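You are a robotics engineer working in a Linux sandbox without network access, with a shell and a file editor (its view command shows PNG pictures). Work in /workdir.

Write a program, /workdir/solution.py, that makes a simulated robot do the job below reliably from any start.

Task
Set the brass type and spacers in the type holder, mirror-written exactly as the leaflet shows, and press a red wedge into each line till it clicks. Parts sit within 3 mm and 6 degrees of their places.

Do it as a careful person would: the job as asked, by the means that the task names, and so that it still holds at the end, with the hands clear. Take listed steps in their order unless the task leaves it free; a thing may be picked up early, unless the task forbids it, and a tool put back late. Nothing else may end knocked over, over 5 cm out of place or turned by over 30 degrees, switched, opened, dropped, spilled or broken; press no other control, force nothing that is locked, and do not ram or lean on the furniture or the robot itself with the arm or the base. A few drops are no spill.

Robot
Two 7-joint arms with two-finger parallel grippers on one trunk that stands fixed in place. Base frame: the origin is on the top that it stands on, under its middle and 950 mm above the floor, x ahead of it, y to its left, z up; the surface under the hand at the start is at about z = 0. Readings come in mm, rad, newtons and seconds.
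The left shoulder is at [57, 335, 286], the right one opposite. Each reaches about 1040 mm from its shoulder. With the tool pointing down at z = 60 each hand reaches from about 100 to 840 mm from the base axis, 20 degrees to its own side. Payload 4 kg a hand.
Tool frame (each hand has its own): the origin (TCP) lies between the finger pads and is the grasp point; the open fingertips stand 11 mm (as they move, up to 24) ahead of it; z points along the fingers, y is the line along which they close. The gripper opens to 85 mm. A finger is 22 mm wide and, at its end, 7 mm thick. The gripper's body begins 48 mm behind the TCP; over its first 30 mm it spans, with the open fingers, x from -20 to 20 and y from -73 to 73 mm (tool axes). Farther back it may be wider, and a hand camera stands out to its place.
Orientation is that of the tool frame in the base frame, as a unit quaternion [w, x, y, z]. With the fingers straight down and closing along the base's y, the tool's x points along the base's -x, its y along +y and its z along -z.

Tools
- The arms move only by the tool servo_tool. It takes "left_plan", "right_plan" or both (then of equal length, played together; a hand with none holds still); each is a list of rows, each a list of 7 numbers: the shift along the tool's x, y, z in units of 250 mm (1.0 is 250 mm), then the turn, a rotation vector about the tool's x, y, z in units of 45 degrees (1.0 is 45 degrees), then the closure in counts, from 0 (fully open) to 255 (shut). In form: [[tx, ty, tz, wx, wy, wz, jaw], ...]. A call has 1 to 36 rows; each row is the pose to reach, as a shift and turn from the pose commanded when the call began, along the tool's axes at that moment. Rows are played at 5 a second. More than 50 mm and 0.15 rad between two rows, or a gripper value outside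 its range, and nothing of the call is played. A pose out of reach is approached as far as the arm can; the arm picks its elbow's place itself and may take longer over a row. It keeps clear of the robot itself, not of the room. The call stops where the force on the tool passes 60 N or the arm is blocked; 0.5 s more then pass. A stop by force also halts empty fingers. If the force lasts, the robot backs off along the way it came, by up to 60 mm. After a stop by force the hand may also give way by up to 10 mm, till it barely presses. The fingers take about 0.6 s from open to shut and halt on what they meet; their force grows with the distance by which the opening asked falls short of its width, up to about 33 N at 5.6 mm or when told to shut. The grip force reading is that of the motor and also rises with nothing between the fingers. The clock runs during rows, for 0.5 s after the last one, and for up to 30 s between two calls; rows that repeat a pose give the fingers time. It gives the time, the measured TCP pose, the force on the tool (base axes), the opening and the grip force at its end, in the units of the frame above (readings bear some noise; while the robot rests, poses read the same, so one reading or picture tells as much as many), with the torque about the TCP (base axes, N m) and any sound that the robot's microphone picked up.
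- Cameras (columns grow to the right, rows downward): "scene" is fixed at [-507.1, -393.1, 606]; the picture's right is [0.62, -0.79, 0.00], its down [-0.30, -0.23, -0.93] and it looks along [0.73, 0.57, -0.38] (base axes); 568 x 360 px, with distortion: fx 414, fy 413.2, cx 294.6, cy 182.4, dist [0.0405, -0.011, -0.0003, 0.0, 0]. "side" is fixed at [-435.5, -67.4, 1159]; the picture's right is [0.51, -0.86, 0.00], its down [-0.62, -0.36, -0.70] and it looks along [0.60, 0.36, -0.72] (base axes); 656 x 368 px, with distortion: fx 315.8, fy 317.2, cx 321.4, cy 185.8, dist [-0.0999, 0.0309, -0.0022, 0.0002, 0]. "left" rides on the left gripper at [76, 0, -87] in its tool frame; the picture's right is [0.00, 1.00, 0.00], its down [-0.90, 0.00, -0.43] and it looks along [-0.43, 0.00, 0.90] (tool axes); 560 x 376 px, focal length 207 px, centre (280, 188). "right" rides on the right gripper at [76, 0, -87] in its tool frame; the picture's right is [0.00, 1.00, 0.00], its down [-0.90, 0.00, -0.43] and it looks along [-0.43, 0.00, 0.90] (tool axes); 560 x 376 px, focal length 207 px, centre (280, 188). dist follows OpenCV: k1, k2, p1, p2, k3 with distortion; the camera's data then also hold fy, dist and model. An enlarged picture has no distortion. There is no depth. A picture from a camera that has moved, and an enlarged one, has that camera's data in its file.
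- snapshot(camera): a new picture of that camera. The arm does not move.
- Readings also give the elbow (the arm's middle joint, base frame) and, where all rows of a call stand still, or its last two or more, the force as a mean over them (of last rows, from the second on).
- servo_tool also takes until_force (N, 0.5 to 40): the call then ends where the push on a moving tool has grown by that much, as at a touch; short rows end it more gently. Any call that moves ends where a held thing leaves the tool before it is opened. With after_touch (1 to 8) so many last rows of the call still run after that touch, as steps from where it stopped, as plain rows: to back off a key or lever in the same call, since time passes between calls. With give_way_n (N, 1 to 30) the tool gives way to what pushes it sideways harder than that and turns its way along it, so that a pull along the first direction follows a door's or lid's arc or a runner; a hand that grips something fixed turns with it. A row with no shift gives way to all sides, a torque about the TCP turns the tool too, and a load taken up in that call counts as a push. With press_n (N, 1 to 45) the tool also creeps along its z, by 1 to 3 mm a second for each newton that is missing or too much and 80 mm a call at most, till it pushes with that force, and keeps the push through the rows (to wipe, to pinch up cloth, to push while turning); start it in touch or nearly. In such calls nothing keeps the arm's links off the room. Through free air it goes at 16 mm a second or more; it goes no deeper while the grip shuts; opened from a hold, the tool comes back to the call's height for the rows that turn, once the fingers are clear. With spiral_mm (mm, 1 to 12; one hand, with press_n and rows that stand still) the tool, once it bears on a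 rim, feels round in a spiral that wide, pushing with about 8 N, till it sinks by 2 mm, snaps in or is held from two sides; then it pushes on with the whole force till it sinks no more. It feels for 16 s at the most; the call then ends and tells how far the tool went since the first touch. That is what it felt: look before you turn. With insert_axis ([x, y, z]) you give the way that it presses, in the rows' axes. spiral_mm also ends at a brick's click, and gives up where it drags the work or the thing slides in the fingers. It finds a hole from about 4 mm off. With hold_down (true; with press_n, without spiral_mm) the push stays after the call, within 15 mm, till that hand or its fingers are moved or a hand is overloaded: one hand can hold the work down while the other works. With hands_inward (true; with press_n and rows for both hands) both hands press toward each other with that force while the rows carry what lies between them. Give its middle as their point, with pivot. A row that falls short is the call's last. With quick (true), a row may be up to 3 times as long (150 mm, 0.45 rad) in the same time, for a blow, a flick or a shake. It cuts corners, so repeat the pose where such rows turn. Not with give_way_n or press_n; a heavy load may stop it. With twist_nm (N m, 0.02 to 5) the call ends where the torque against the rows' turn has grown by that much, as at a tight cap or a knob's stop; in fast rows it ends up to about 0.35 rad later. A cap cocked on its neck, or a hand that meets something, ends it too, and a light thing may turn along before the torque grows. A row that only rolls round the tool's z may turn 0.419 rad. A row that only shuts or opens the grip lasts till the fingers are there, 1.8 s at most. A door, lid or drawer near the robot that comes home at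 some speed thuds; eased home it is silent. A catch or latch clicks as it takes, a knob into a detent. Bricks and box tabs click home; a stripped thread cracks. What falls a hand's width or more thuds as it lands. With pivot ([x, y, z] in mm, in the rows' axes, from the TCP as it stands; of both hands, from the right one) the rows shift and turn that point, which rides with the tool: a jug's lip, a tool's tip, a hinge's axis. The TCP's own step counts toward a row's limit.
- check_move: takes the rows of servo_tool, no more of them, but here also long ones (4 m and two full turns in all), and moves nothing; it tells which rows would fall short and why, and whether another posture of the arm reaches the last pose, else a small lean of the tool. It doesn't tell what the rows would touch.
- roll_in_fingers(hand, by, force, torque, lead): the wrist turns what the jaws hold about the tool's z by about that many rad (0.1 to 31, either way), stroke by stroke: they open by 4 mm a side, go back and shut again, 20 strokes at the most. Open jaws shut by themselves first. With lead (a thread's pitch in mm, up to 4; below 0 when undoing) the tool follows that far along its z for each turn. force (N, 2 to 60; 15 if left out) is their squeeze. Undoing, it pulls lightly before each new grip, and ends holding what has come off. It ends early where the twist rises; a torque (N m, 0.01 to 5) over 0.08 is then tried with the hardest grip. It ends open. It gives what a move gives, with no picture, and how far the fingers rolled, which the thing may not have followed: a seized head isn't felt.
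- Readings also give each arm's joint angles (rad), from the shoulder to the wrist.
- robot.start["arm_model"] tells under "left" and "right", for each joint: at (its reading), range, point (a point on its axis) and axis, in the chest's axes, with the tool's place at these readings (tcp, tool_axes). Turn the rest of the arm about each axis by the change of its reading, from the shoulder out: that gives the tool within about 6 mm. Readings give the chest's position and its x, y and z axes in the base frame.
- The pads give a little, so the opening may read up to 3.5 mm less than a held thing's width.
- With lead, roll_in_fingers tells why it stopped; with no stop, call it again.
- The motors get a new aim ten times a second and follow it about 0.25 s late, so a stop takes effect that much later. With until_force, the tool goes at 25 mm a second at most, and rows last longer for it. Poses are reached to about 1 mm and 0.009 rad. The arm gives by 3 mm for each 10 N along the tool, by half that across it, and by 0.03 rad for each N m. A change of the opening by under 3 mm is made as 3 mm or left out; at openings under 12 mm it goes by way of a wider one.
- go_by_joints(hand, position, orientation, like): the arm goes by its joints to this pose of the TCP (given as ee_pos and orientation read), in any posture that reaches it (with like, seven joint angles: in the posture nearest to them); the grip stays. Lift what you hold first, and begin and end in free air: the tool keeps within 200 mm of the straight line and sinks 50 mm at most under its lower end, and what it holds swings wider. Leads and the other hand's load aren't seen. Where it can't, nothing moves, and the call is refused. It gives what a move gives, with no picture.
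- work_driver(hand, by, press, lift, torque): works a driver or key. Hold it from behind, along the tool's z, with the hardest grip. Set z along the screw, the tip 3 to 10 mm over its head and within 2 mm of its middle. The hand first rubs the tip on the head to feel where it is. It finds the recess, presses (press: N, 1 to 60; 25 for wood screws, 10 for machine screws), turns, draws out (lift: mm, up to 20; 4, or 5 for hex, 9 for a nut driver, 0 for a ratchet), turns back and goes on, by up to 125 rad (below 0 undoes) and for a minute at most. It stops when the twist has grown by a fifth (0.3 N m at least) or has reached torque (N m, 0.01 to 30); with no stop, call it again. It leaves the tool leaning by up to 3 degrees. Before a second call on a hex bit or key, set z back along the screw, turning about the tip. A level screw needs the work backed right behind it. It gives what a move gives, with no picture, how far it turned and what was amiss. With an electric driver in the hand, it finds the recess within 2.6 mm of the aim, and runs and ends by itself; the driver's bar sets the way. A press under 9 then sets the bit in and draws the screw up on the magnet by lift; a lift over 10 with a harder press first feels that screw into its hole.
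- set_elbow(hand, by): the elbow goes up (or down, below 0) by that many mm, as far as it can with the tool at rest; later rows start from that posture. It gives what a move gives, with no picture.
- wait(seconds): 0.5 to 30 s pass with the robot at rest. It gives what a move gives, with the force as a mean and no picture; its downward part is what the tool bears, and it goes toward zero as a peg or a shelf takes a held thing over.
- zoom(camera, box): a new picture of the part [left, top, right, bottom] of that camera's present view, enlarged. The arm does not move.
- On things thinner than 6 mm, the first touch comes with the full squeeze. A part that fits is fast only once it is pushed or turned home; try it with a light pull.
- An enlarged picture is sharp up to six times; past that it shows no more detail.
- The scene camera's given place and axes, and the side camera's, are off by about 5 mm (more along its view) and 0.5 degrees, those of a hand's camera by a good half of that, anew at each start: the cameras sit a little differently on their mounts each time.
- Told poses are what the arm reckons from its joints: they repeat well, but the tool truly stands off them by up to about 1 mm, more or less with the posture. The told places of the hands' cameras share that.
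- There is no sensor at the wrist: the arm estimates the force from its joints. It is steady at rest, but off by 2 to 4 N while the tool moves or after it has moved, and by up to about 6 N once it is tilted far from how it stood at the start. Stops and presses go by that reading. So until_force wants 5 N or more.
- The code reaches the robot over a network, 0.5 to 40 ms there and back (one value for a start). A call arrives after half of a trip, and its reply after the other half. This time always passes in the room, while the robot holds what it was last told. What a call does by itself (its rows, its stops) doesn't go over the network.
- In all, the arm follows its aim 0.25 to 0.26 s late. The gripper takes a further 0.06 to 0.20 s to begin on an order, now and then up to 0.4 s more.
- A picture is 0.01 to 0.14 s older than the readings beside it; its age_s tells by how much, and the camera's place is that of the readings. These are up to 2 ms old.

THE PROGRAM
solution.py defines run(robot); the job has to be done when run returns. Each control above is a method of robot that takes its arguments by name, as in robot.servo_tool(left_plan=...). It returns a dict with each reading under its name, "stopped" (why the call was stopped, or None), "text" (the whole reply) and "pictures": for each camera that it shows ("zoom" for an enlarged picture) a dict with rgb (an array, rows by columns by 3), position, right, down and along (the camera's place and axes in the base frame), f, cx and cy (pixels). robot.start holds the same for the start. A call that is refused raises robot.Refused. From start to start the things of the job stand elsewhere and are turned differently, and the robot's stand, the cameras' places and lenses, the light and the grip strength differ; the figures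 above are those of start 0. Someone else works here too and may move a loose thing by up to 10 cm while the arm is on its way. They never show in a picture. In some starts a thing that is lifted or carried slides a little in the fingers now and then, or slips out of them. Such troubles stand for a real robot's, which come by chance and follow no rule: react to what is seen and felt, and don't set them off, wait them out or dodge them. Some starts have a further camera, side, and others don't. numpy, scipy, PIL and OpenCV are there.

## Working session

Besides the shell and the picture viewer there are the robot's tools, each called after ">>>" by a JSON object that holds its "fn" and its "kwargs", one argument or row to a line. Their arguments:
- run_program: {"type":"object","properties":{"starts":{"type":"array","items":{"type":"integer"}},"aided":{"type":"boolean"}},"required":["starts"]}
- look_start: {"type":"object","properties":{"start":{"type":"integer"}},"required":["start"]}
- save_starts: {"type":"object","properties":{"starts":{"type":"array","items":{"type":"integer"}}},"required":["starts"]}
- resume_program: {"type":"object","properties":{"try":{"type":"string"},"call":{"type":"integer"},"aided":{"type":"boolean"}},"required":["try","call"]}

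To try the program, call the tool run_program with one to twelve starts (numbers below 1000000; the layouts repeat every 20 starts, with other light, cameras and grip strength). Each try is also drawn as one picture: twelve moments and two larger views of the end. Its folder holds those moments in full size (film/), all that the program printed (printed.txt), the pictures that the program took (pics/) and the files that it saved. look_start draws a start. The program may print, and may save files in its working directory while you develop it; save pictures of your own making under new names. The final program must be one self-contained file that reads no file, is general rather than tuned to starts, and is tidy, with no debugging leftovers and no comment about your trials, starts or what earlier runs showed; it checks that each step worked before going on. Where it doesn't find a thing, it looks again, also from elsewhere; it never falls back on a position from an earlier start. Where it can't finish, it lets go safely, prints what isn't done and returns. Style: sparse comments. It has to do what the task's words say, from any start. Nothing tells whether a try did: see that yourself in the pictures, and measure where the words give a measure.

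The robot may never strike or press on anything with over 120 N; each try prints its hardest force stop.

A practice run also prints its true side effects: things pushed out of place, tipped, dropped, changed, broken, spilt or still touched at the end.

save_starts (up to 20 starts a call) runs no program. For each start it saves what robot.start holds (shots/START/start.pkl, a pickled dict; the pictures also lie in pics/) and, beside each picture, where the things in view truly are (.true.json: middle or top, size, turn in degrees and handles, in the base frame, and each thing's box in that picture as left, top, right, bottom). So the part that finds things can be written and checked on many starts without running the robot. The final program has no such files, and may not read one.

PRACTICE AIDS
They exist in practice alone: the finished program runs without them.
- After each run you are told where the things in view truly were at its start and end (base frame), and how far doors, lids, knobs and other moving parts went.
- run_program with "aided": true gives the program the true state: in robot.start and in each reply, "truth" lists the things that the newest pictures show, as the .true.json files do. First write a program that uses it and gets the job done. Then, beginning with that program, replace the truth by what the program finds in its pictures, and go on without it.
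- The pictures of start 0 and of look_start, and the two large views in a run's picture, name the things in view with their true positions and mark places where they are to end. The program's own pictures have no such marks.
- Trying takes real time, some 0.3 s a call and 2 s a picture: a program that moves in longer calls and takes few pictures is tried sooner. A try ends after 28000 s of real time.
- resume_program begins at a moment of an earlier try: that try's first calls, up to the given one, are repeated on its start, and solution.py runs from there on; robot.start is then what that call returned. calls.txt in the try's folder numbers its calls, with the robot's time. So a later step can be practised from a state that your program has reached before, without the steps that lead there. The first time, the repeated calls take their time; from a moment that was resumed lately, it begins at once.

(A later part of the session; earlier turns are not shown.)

View /workdir/o1.png

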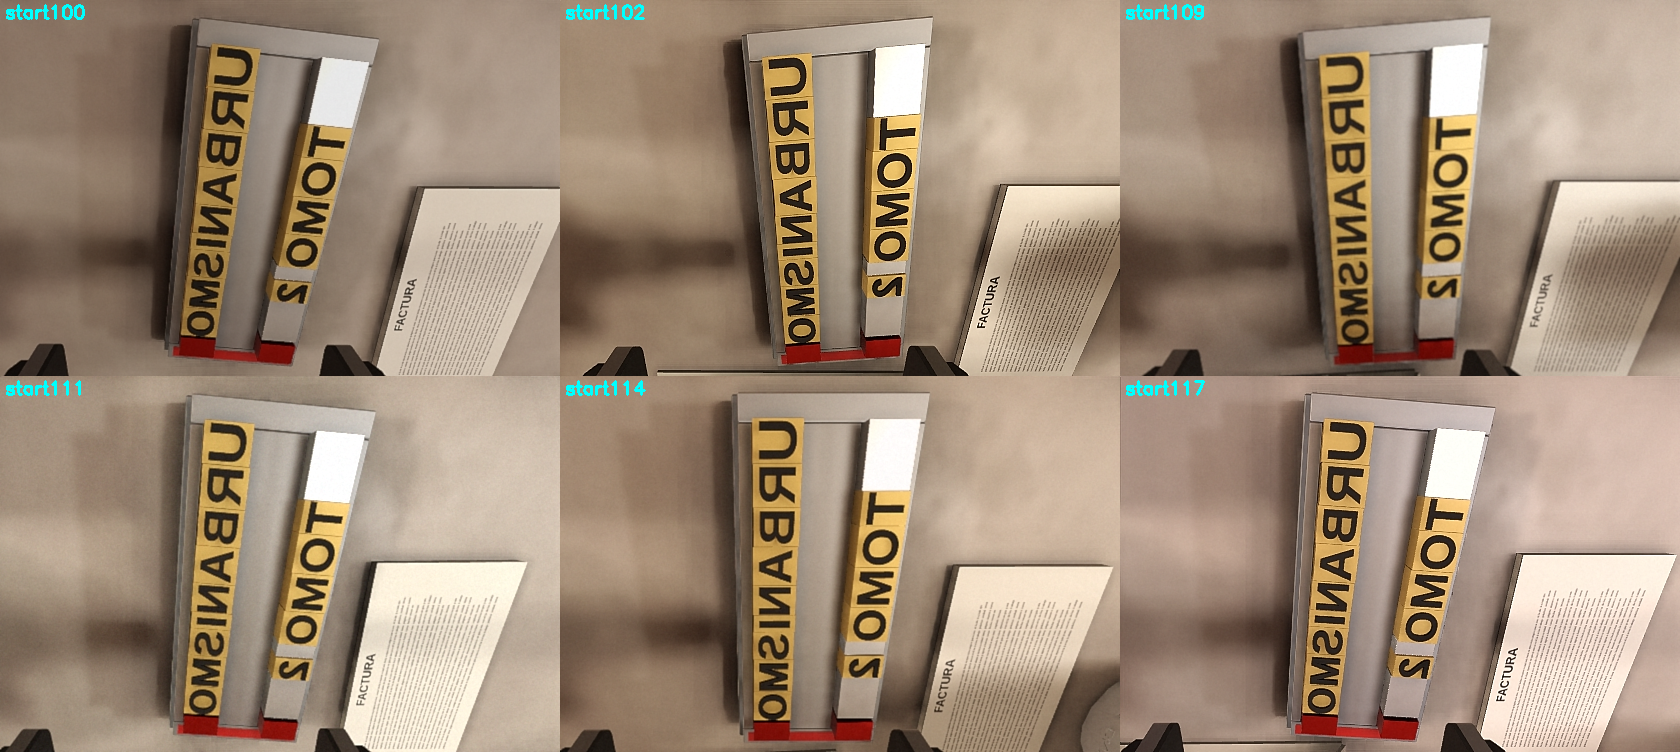

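View /workdir/o2.png

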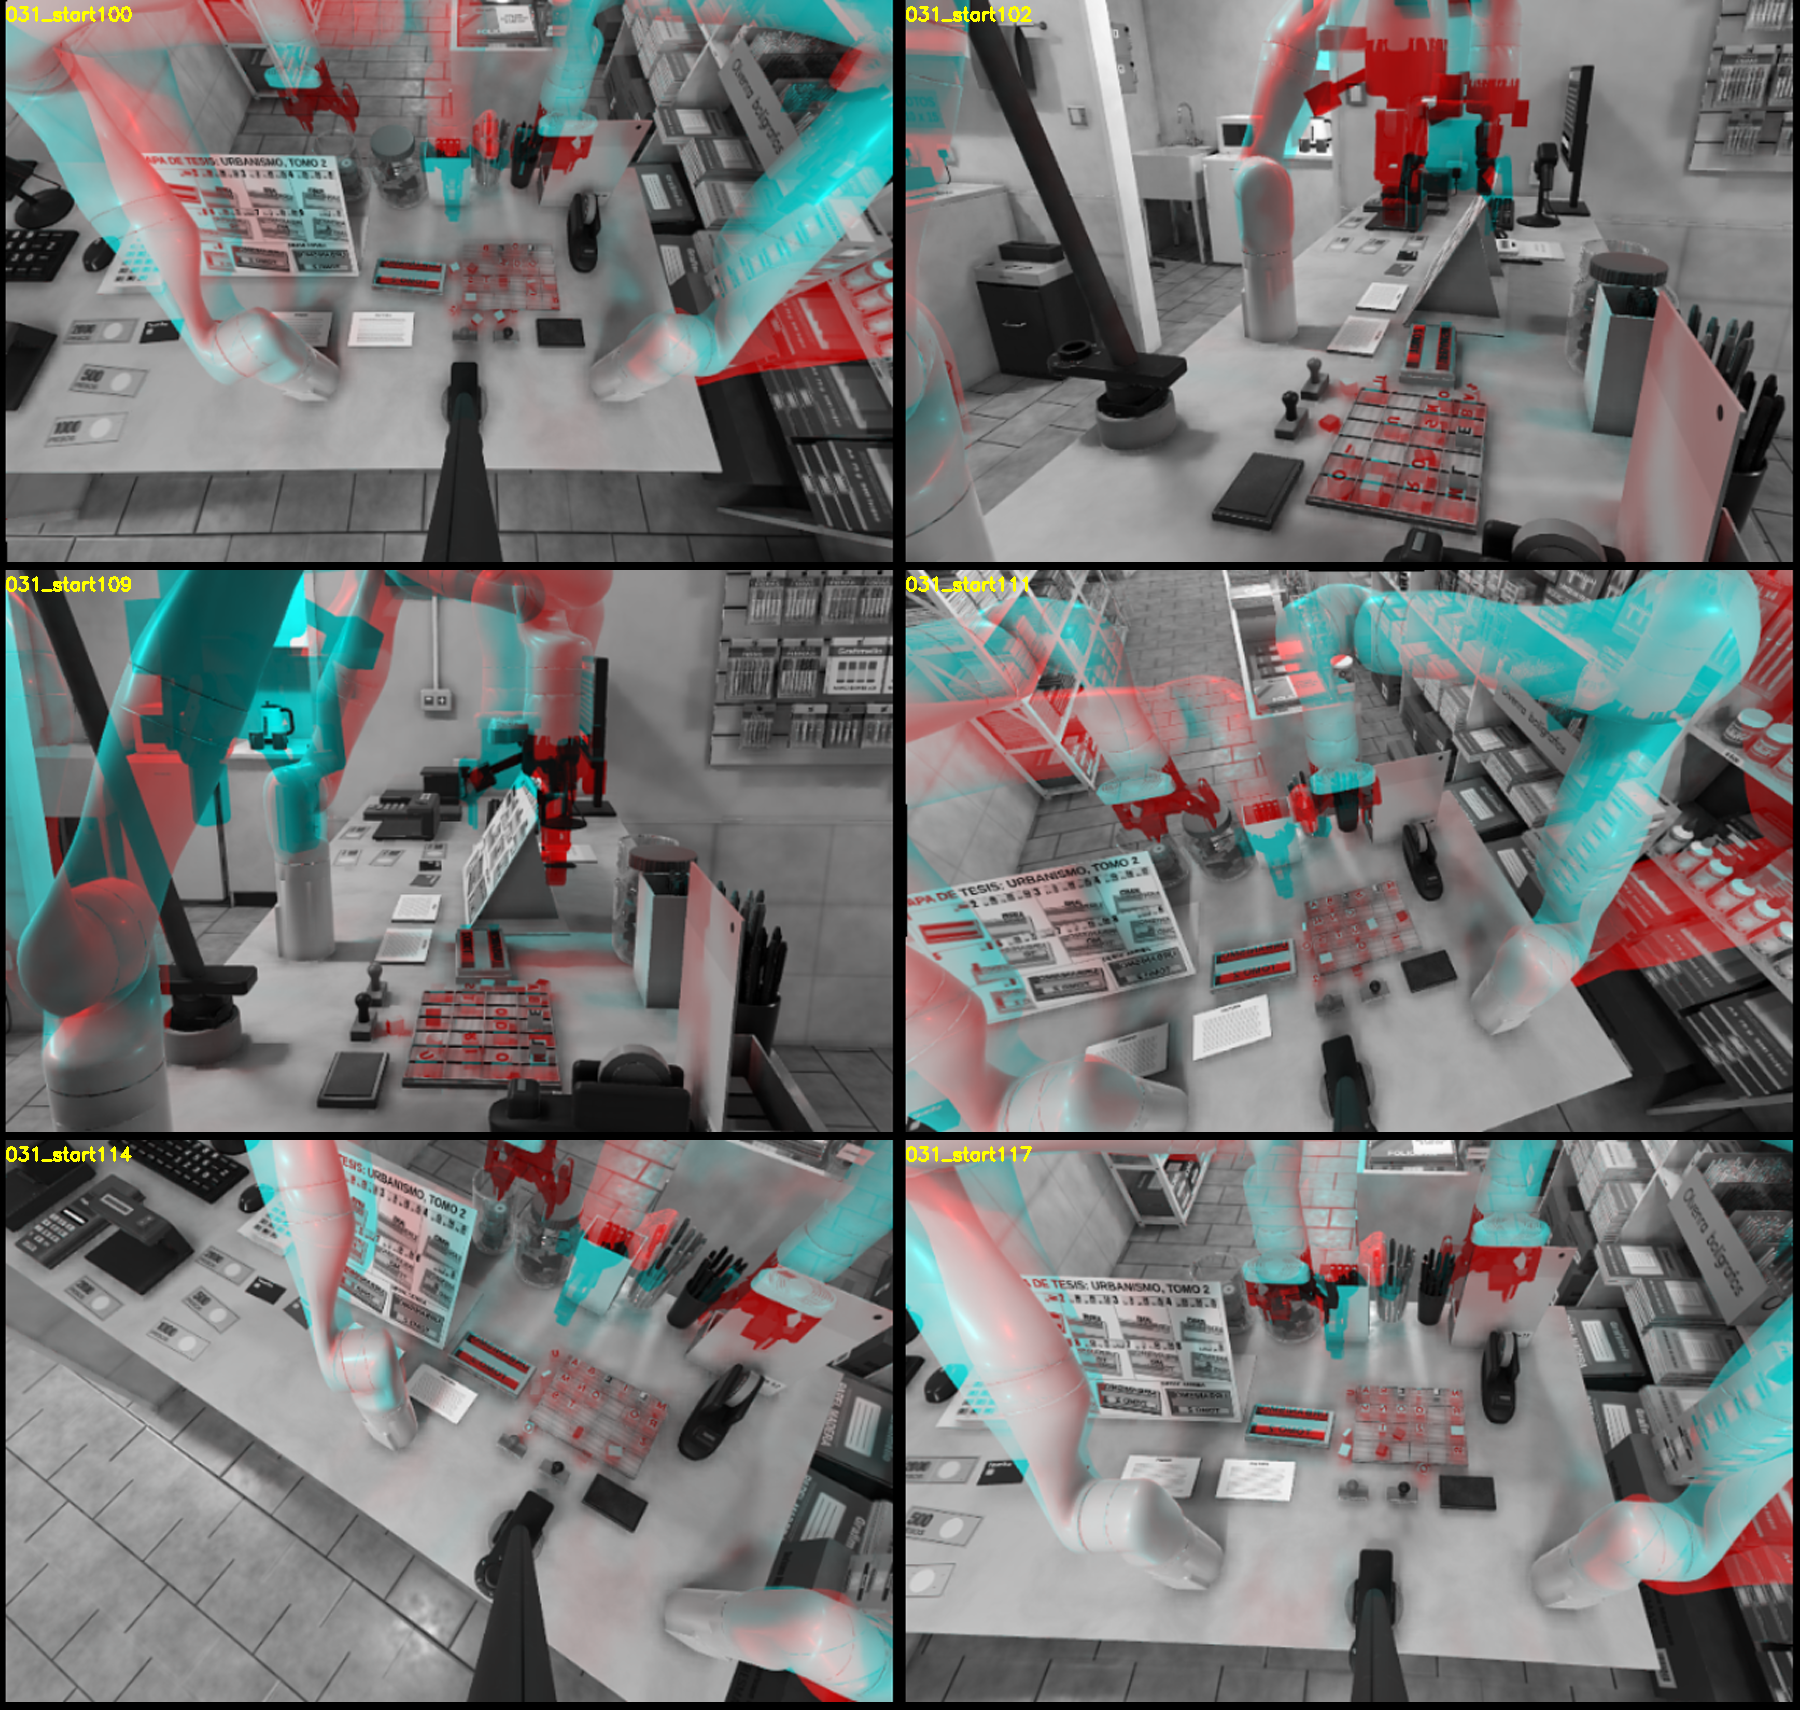

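>>> {"fn": "run_program", "kwargs": {
  "starts": [123,136,108,125,132,139]
}}

```text
start 123: the program ran to its end; ended at 896 s after 591 calls; force stops 0; side effects: none; picture: runs/032_start123/film.png
truly, at the start (base frame, mm): type holder middle [358.0, 243.0, 13.0], turned -92.0 degrees; brass letter u middle [417.0, 87.0, 21.0], turned 12.0 degrees; brass letter r middle [400.0, -84.0, 21.0], turned -72.0 degrees; brass letter b middle [461.0, 40.0, 21.0], turned -93.0 degrees; brass letter a middle [463.0, 79.0, 21.0], turned -93.0 degrees; brass letter n middle [328.0, 43.0, 21.0], turned -165.0 degrees; brass letter i middle [456.0, -40.0, 21.0], turned -93.0 degrees; brass letter s middle [314.0, 7.0, 21.0], turned 62.0 degrees; brass letter m middle [451.0, -120.0, 21.0], turned -93.0 degrees; brass letter o middle [411.0, 2.0, 21.0], turned -93.0 degrees; wide spacer middle [357.0, -115.0, 19.0], turned -93.0 degrees; brass letter t middle [357.0, 2.0, 21.0], turned 89.0 degrees; brass letter o middle [409.0, -38.0, 21.0], turned -93.0 degrees; brass letter m middle [266.0, 94.0, 12.0], turned -93.0 degrees; brass letter o middle [360.0, 130.0, 11.0], turned -159.0 degrees; thin spacer middle [360.0, -75.0, 19.0], turned -93.0 degrees
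truly, at the end (base frame, mm): type holder middle [358.0, 243.0, 13.0], turned -92.0 degrees; brass letter u middle [380.0, 170.0, 28.0], turned -92.0 degrees; brass letter r middle [380.0, 186.0, 28.0], turned -92.0 degrees; brass letter b middle [381.0, 203.0, 28.0], turned -92.0 degrees; brass letter a middle [381.0, 221.0, 28.0], turned -92.0 degrees; brass letter n middle [382.0, 237.0, 28.0], turned 88.0 degrees; brass letter i middle [382.0, 249.0, 28.0], turned -92.0 degrees; brass letter s middle [382.0, 262.0, 28.0], turned -92.0 degrees; brass letter m middle [383.0, 279.0, 28.0], turned -92.0 degrees; brass letter o middle [333.0, 214.0, 28.0], turned -92.0 degrees; wide spacer middle [335.0, 296.0, 26.0], turned -92.0 degrees; brass letter t middle [333.0, 197.0, 28.0], turned -92.0 degrees; brass letter o middle [384.0, 298.0, 28.0], turned -92.0 degrees; brass letter m middle [333.0, 233.0, 28.0], turned -92.0 degrees; brass letter o middle [334.0, 252.0, 28.0], turned 88.0 degrees; thin spacer middle [335.0, 265.0, 26.0], turned -92.0 degrees
Trying again: the O slipped out of the fingers.
Both lines are set and their wedges have clicked.

start 136: the program ran to its end; ended at 676 s after 477 calls; force stops 0; side effects: none; picture: runs/032_start136/film.png
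truly, at the start (base frame, mm): type holder middle [350.0, 140.0, 13.0], turned -90.0 degrees; brass letter u middle [359.0, -112.0, 21.0], turned -87.0 degrees; brass letter r middle [414.0, -103.0, 21.0], turned -5.0 degrees; brass letter b middle [341.0, 23.0, 12.0], turned 87.0 degrees; brass letter a middle [449.0, -28.0, 21.0], turned -87.0 degrees; brass letter n middle [353.0, -79.0, 21.0], turned 178.0 degrees; brass letter i middle [367.0, -162.0, 21.0], turned -77.0 degrees; brass letter s middle [355.0, -32.0, 21.0], turned -87.0 degrees; brass letter m middle [459.0, -228.0, 21.0], turned -87.0 degrees; brass letter o middle [439.0, 34.0, 12.0], turned -58.0 degrees; wide spacer middle [312.0, -158.0, 19.0], turned 16.0 degrees; brass letter t middle [378.0, 23.0, 12.0], turned 127.0 degrees; brass letter o middle [408.0, -150.0, 21.0], turned -87.0 degrees; brass letter m middle [402.0, -30.0, 21.0], turned -87.0 degrees; brass letter o middle [410.0, -190.0, 21.0], turned -87.0 degrees; thin spacer middle [286.0, 28.0, 10.0], turned 2.0 degrees
truly, at the end (base frame, mm): type holder middle [350.0, 140.0, 13.0], turned -90.0 degrees; brass letter u middle [374.0, 68.0, 28.0], turned -90.0 degrees; brass letter r middle [374.0, 84.0, 28.0], turned -90.0 degrees; brass letter b middle [374.0, 101.0, 28.0], turned -90.0 degrees; brass letter a middle [374.0, 119.0, 28.0], turned -90.0 degrees; brass letter n middle [374.0, 135.0, 28.0], turned 90.0 degrees; brass letter i middle [374.0, 147.0, 28.0], turned -90.0 degrees; brass letter s middle [374.0, 160.0, 28.0], turned -90.0 degrees; brass letter m middle [374.0, 177.0, 28.0], turned -90.0 degrees; brass letter o middle [326.0, 148.0, 28.0], turned -90.0 degrees; wide spacer middle [326.0, 73.0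, 26.0], turned 90.0 degrees; brass letter t middle [326.0, 94.0, 28.0], turned -90.0 degrees; brass letter o middle [326.0, 110.0, 28.0], turned -90.0 degrees; brass letter m middle [326.0, 129.0, 28.0], turned -90.0 degrees; brass letter o middle [374.0, 196.0, 28.0], turned -90.0 degrees; thin spacer middle [326.0, 161.0, 26.0], turned -90.0 degrees
Trying again: the I slipped out of the fingers.
Trying again: the O slipped out of the fingers.
Both lines are set and their wedges have clicked.

start 108: the program ran to its end; ended at 920 s after 588 calls; force stops 0; side effects: none; picture: runs/032_start108/film.png
truly, at the start (base frame, mm): type holder middle [294.0, 96.0, 13.0], turned -92.0 degrees; brass letter u middle [209.0, -122.0, 8.0], turned 176.0 degrees; brass letter r middle [348.0, -265.0, 21.0], turned -90.0 degrees; brass letter b middle [410.0, -23.0, 12.0], turned -95.0 degrees; brass letter a middle [394.0, -99.0, 21.0], turned 113.0 degrees; brass letter n middle [348.0, -105.0, 21.0], turned -90.0 degrees; brass letter i middle [200.0, -44.0, 5.0], turned 96.0 degrees; brass letter s middle [323.0, -28.0, 12.0], turned 91.0 degrees; brass letter m middle [395.0, -265.0, 21.0], turned -90.0 degrees; brass letter o middle [404.0, -190.0, 21.0], turned 66.0 degrees; wide spacer middle [301.0, -265.0, 19.0], turned -90.0 degrees; brass letter t middle [301.0, -105.0, 21.0], turned -90.0 degrees; brass letter o middle [348.0, -185.0, 21.0], turned -90.0 degrees; brass letter m middle [348.0, -65.0, 21.0], turned -90.0 degrees; brass letter o middle [348.0, -225.0, 21.0], turned -90.0 degrees; thin spacer middle [301.0, -225.0, 19.0], turned -90.0 degrees
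truly, at the end (base frame, mm): type holder middle [294.0, 96.0, 13.0], turned -92.0 degrees; brass letter u middle [315.0, 23.0, 28.0], turned -92.0 degrees; brass letter r middle [316.0, 39.0, 28.0], turned -92.0 degrees; brass letter b middle [316.0, 56.0, 28.0], turned -92.0 degrees; brass letter a middle [317.0, 74.0, 28.0], turned -92.0 degrees; brass letter n middle [318.0, 90.0, 28.0], turned -92.0 degrees; brass letter i middle [318.0, 102.0, 28.0], turned 88.0 degrees; brass letter s middle [318.0, 115.0, 28.0], turned -92.0 degrees; brass letter m middle [319.0, 132.0, 28.0], turned -92.0 degrees; brass letter o middle [319.0, 151.0, 28.0], turned 88.0 degrees; wide spacer middle [271.0, 149.0, 26.0], turned -92.0 degrees; brass letter t middle [268.0, 50.0, 28.0], turned -92.0 degrees; brass letter o middle [270.0, 105.0, 28.0], turned -92.0 degrees; brass letter m middle [269.0, 86.0, 28.0], turned -92.0 degrees; brass letter o middle [269.0, 67.0, 28.0], turned -92.0 degrees; thin spacer middle [270.0, 118.0, 26.0], turned -92.0 degrees
Both lines are set and their wedges have clicked.

start 125: the program ran to its end; ended at 748 s after 497 calls; force stops 0; side effects: none; picture: runs/032_start125/film.png
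truly, at the start (base frame, mm): type holder middle [375.0, 189.0, 13.0], turned -88.0 degrees; brass letter u middle [309.0, -178.0, 21.0], turned -80.0 degrees; brass letter r middle [258.0, -35.0, 9.0], turned 71.0 degrees; brass letter b middle [445.0, -25.0, 21.0], turned -90.0 degrees; brass letter a middle [445.0, 15.0, 21.0], turned -90.0 degrees; brass letter n middle [398.0, -25.0, 21.0], turned -90.0 degrees; brass letter i middle [303.0, -102.0, 21.0], turned 128.0 degrees; brass letter s middle [364.0, -70.0, 21.0], turned 0.0 degrees; brass letter m middle [388.0, -184.0, 21.0], turned -86.0 degrees; brass letter o middle [438.0, -190.0, 21.0], turned -160.0 degrees; wide spacer middle [351.0, -185.0, 19.0], turned -90.0 degrees; brass letter t middle [351.0, -25.0, 21.0], turned -90.0 degrees; brass letter o middle [405.0, -140.0, 21.0], turned 82.0 degrees; brass letter m middle [347.0, -144.0, 21.0], turned 16.0 degrees; brass letter o middle [357.0, 64.0, 12.0], turned -94.0 degrees; thin spacer middle [299.0, -138.0, 19.0], turned -40.0 degrees
truly, at the end (base frame, mm): type holder middle [375.0, 189.0, 13.0], turned -88.0 degrees; brass letter u middle [402.0, 118.0, 28.0], turned -88.0 degrees; brass letter r middle [401.0, 135.0, 28.0], turned -88.0 degrees; brass letter b middle [401.0, 152.0, 28.0], turned -88.0 degrees; brass letter a middle [399.0, 169.0, 28.0], turned -88.0 degrees; brass letter n middle [399.0, 186.0, 28.0], turned -88.0 degrees; brass letter i middle [399.0, 198.0, 28.0], turned 92.0 degrees; brass letter s middle [398.0, 210.0, 28.0], turned -88.0 degrees; brass letter m middle [397.0, 227.0, 28.0], turned -88.0 degrees; brass letter o middle [397.0, 247.0, 28.0], turned 92.0 degrees; wide spacer middle [349.0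, 240.0, 26.0], turned -88.0 degrees; brass letter t middle [353.0, 142.0, 28.0], turned -88.0 degrees; brass letter o middle [352.0, 158.0, 28.0], turned 92.0 degrees; brass letter m middle [351.0, 177.0, 28.0], turned -88.0 degrees; brass letter o middle [350.0, 196.0, 28.0], turned -88.0 degrees; thin spacer middle [350.0, 210.0, 26.0], turned -88.0 degrees
Both lines are set and their wedges have clicked.

start 132: the program ran to its end; ended at 721 s after 516 calls; force stops 0; side effects: none; picture: runs/032_start132/film.png
truly, at the start (base frame, mm): type holder middle [350.0, 190.0, 13.0], turned -90.0 degrees; brass letter u middle [351.0, -45.0, 21.0], turned -90.0 degrees; brass letter r middle [398.0, -165.0, 21.0], turned -90.0 degrees; brass letter b middle [313.0, 74.0, 12.0], turned -176.0 degrees; brass letter a middle [392.0, -6.0, 21.0], turned -136.0 degrees; brass letter n middle [299.0, -41.0, 21.0], turned -37.0 degrees; brass letter i middle [356.0, -123.0, 21.0], turned 74.0 degrees; brass letter s middle [266.0, 28.0, 12.0], turned -88.0 degrees; brass letter m middle [445.0, -165.0, 21.0], turned -90.0 degrees; brass letter o middle [308.0, -162.0, 21.0], turned -148.0 degrees; wide spacer middle [351.0, -165.0, 19.0], turned -90.0 degrees; brass letter t middle [276.0, 76.0, 12.0], turned -107.0 degrees; brass letter o middle [398.0, -85.0, 21.0], turned -90.0 degrees; brass letter m middle [399.0, 35.0, 21.0], turned -90.0 degrees; brass letter o middle [451.0, -89.0, 21.0], turned -10.0 degrees; thin spacer middle [301.0, -87.0, 19.0], turned -163.0 degrees
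truly, at the end (base frame, mm): type holder middle [350.0, 190.0, 13.0], turned -90.0 degrees; brass letter u middle [374.0, 118.0, 28.0], turned -90.0 degrees; brass letter r middle [374.0, 134.0, 28.0], turned -90.0 degrees; brass letter b middle [374.0, 151.0, 28.0], turned -90.0 degrees; brass letter a middle [374.0, 169.0, 28.0], turned -90.0 degrees; brass letter n middle [374.0, 185.0, 28.0], turned -90.0 degrees; brass letter i middle [374.0, 197.0, 28.0], turned 90.0 degrees; brass letter s middle [374.0, 210.0, 28.0], turned -90.0 degrees; brass letter m middle [374.0, 227.0, 28.0], turned -90.0 degrees; brass letter o middle [374.0, 246.0, 28.0], turned -90.0 degrees; wide spacer middle [326.0, 242.0, 26.0], turned -90.0 degrees; brass letter t middle [326.0, 144.0, 28.0], turned -90.0 degrees; brass letter o middle [326.0, 160.0, 28.0], turned -90.0 degrees; brass letter m middle [326.0, 179.0, 28.0], turned -90.0 degrees; brass letter o middle [326.0, 198.0, 28.0], turned -90.0 degrees; thin spacer middle [326.0, 211.0, 26.0], turned 90.0 degrees
Both lines are set and their wedges have clicked.

start 139: the program ran to its end; ended at 710 s after 483 calls; force stops 0; side effects: none; picture: runs/032_start139/film.png
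truly, at the start (base frame, mm): type holder middle [300.0, 96.0, 13.0], turned -90.0 degrees; brass letter u middle [310.0, -112.0, 21.0], turned 18.0 degrees; brass letter r middle [365.0, -227.0, 21.0], turned -45.0 degrees; brass letter b middle [382.0, -20.0, 12.0], turned -40.0 degrees; brass letter a middle [408.0, -71.0, 21.0], turned -92.0 degrees; brass letter n middle [360.0, -110.0, 21.0], turned -92.0 degrees; brass letter i middle [404.0, -191.0, 21.0], turned -92.0 degrees; brass letter s middle [314.0, -68.0, 21.0], turned -92.0 degrees; brass letter m middle [299.0, -222.0, 21.0], turned -10.0 degrees; brass letter o middle [359.0, -150.0, 21.0], turned -92.0 degrees; wide spacer middle [267.0, -267.0, 19.0], turned 79.0 degrees; brass letter t middle [309.0, -27.0, 12.0], turned -85.0 degrees; brass letter o middle [357.0, -190.0, 21.0], turned -92.0 degrees; brass letter m middle [361.0, -70.0, 21.0], turned -92.0 degrees; brass letter o middle [216.0, -166.0, 12.0], turned -77.0 degrees; thin spacer middle [273.0, -118.0, 19.0], turned 73.0 degrees
truly, at the end (base frame, mm): type holder middle [300.0, 96.0, 13.0], turned -90.0 degrees; brass letter u middle [323.0, 23.0, 28.0], turned -90.0 degrees; brass letter r middle [324.0, 40.0, 28.0], turned -90.0 degrees; brass letter b middle [324.0, 57.0, 28.0], turned -90.0 degrees; brass letter a middle [324.0, 75.0, 28.0], turned -90.0 degrees; brass letter n middle [324.0, 91.0, 28.0], turned -90.0 degrees; brass letter i middle [324.0, 103.0, 28.0], turned -90.0 degrees; brass letter s middle [324.0, 115.0, 28.0], turned -90.0 degrees; brass letter m middle [275.0, 85.0, 28.0], turned -90.0 degrees; brass letter o middle [276.0, 104.0, 28.0], turned -90.0 degrees; wide spacer middle [275.0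, 29.0, 26.0], turned 90.0 degrees; brass letter t middle [276.0, 50.0, 28.0], turned -90.0 degrees; brass letter o middle [275.0, 66.0, 28.0], turned -90.0 degrees; brass letter m middle [324.0, 133.0, 28.0], turned -90.0 degrees; brass letter o middle [324.0, 152.0, 28.0], turned -90.0 degrees; thin spacer middle [276.0, 118.0, 26.0], turned 90.0 degrees
Both lines are set and their wedges have clicked.
```

```bash
cd /workdir && python endp.py runs/032* && cp o.png o1.png && python moved2.py runs/032* && cp o.png o2.png; md5sum solution.py final_031.py; head -c 600 runs/032_start123/printed.txt
```

```text
1a06dfb68f0eda04b46aa1642c37e257  solution.py
1a06dfb68f0eda04b46aa1642c37e257  final_031.py
Trying again: the O slipped out of the fingers.
Both lines are set and their wedges have clicked.
```

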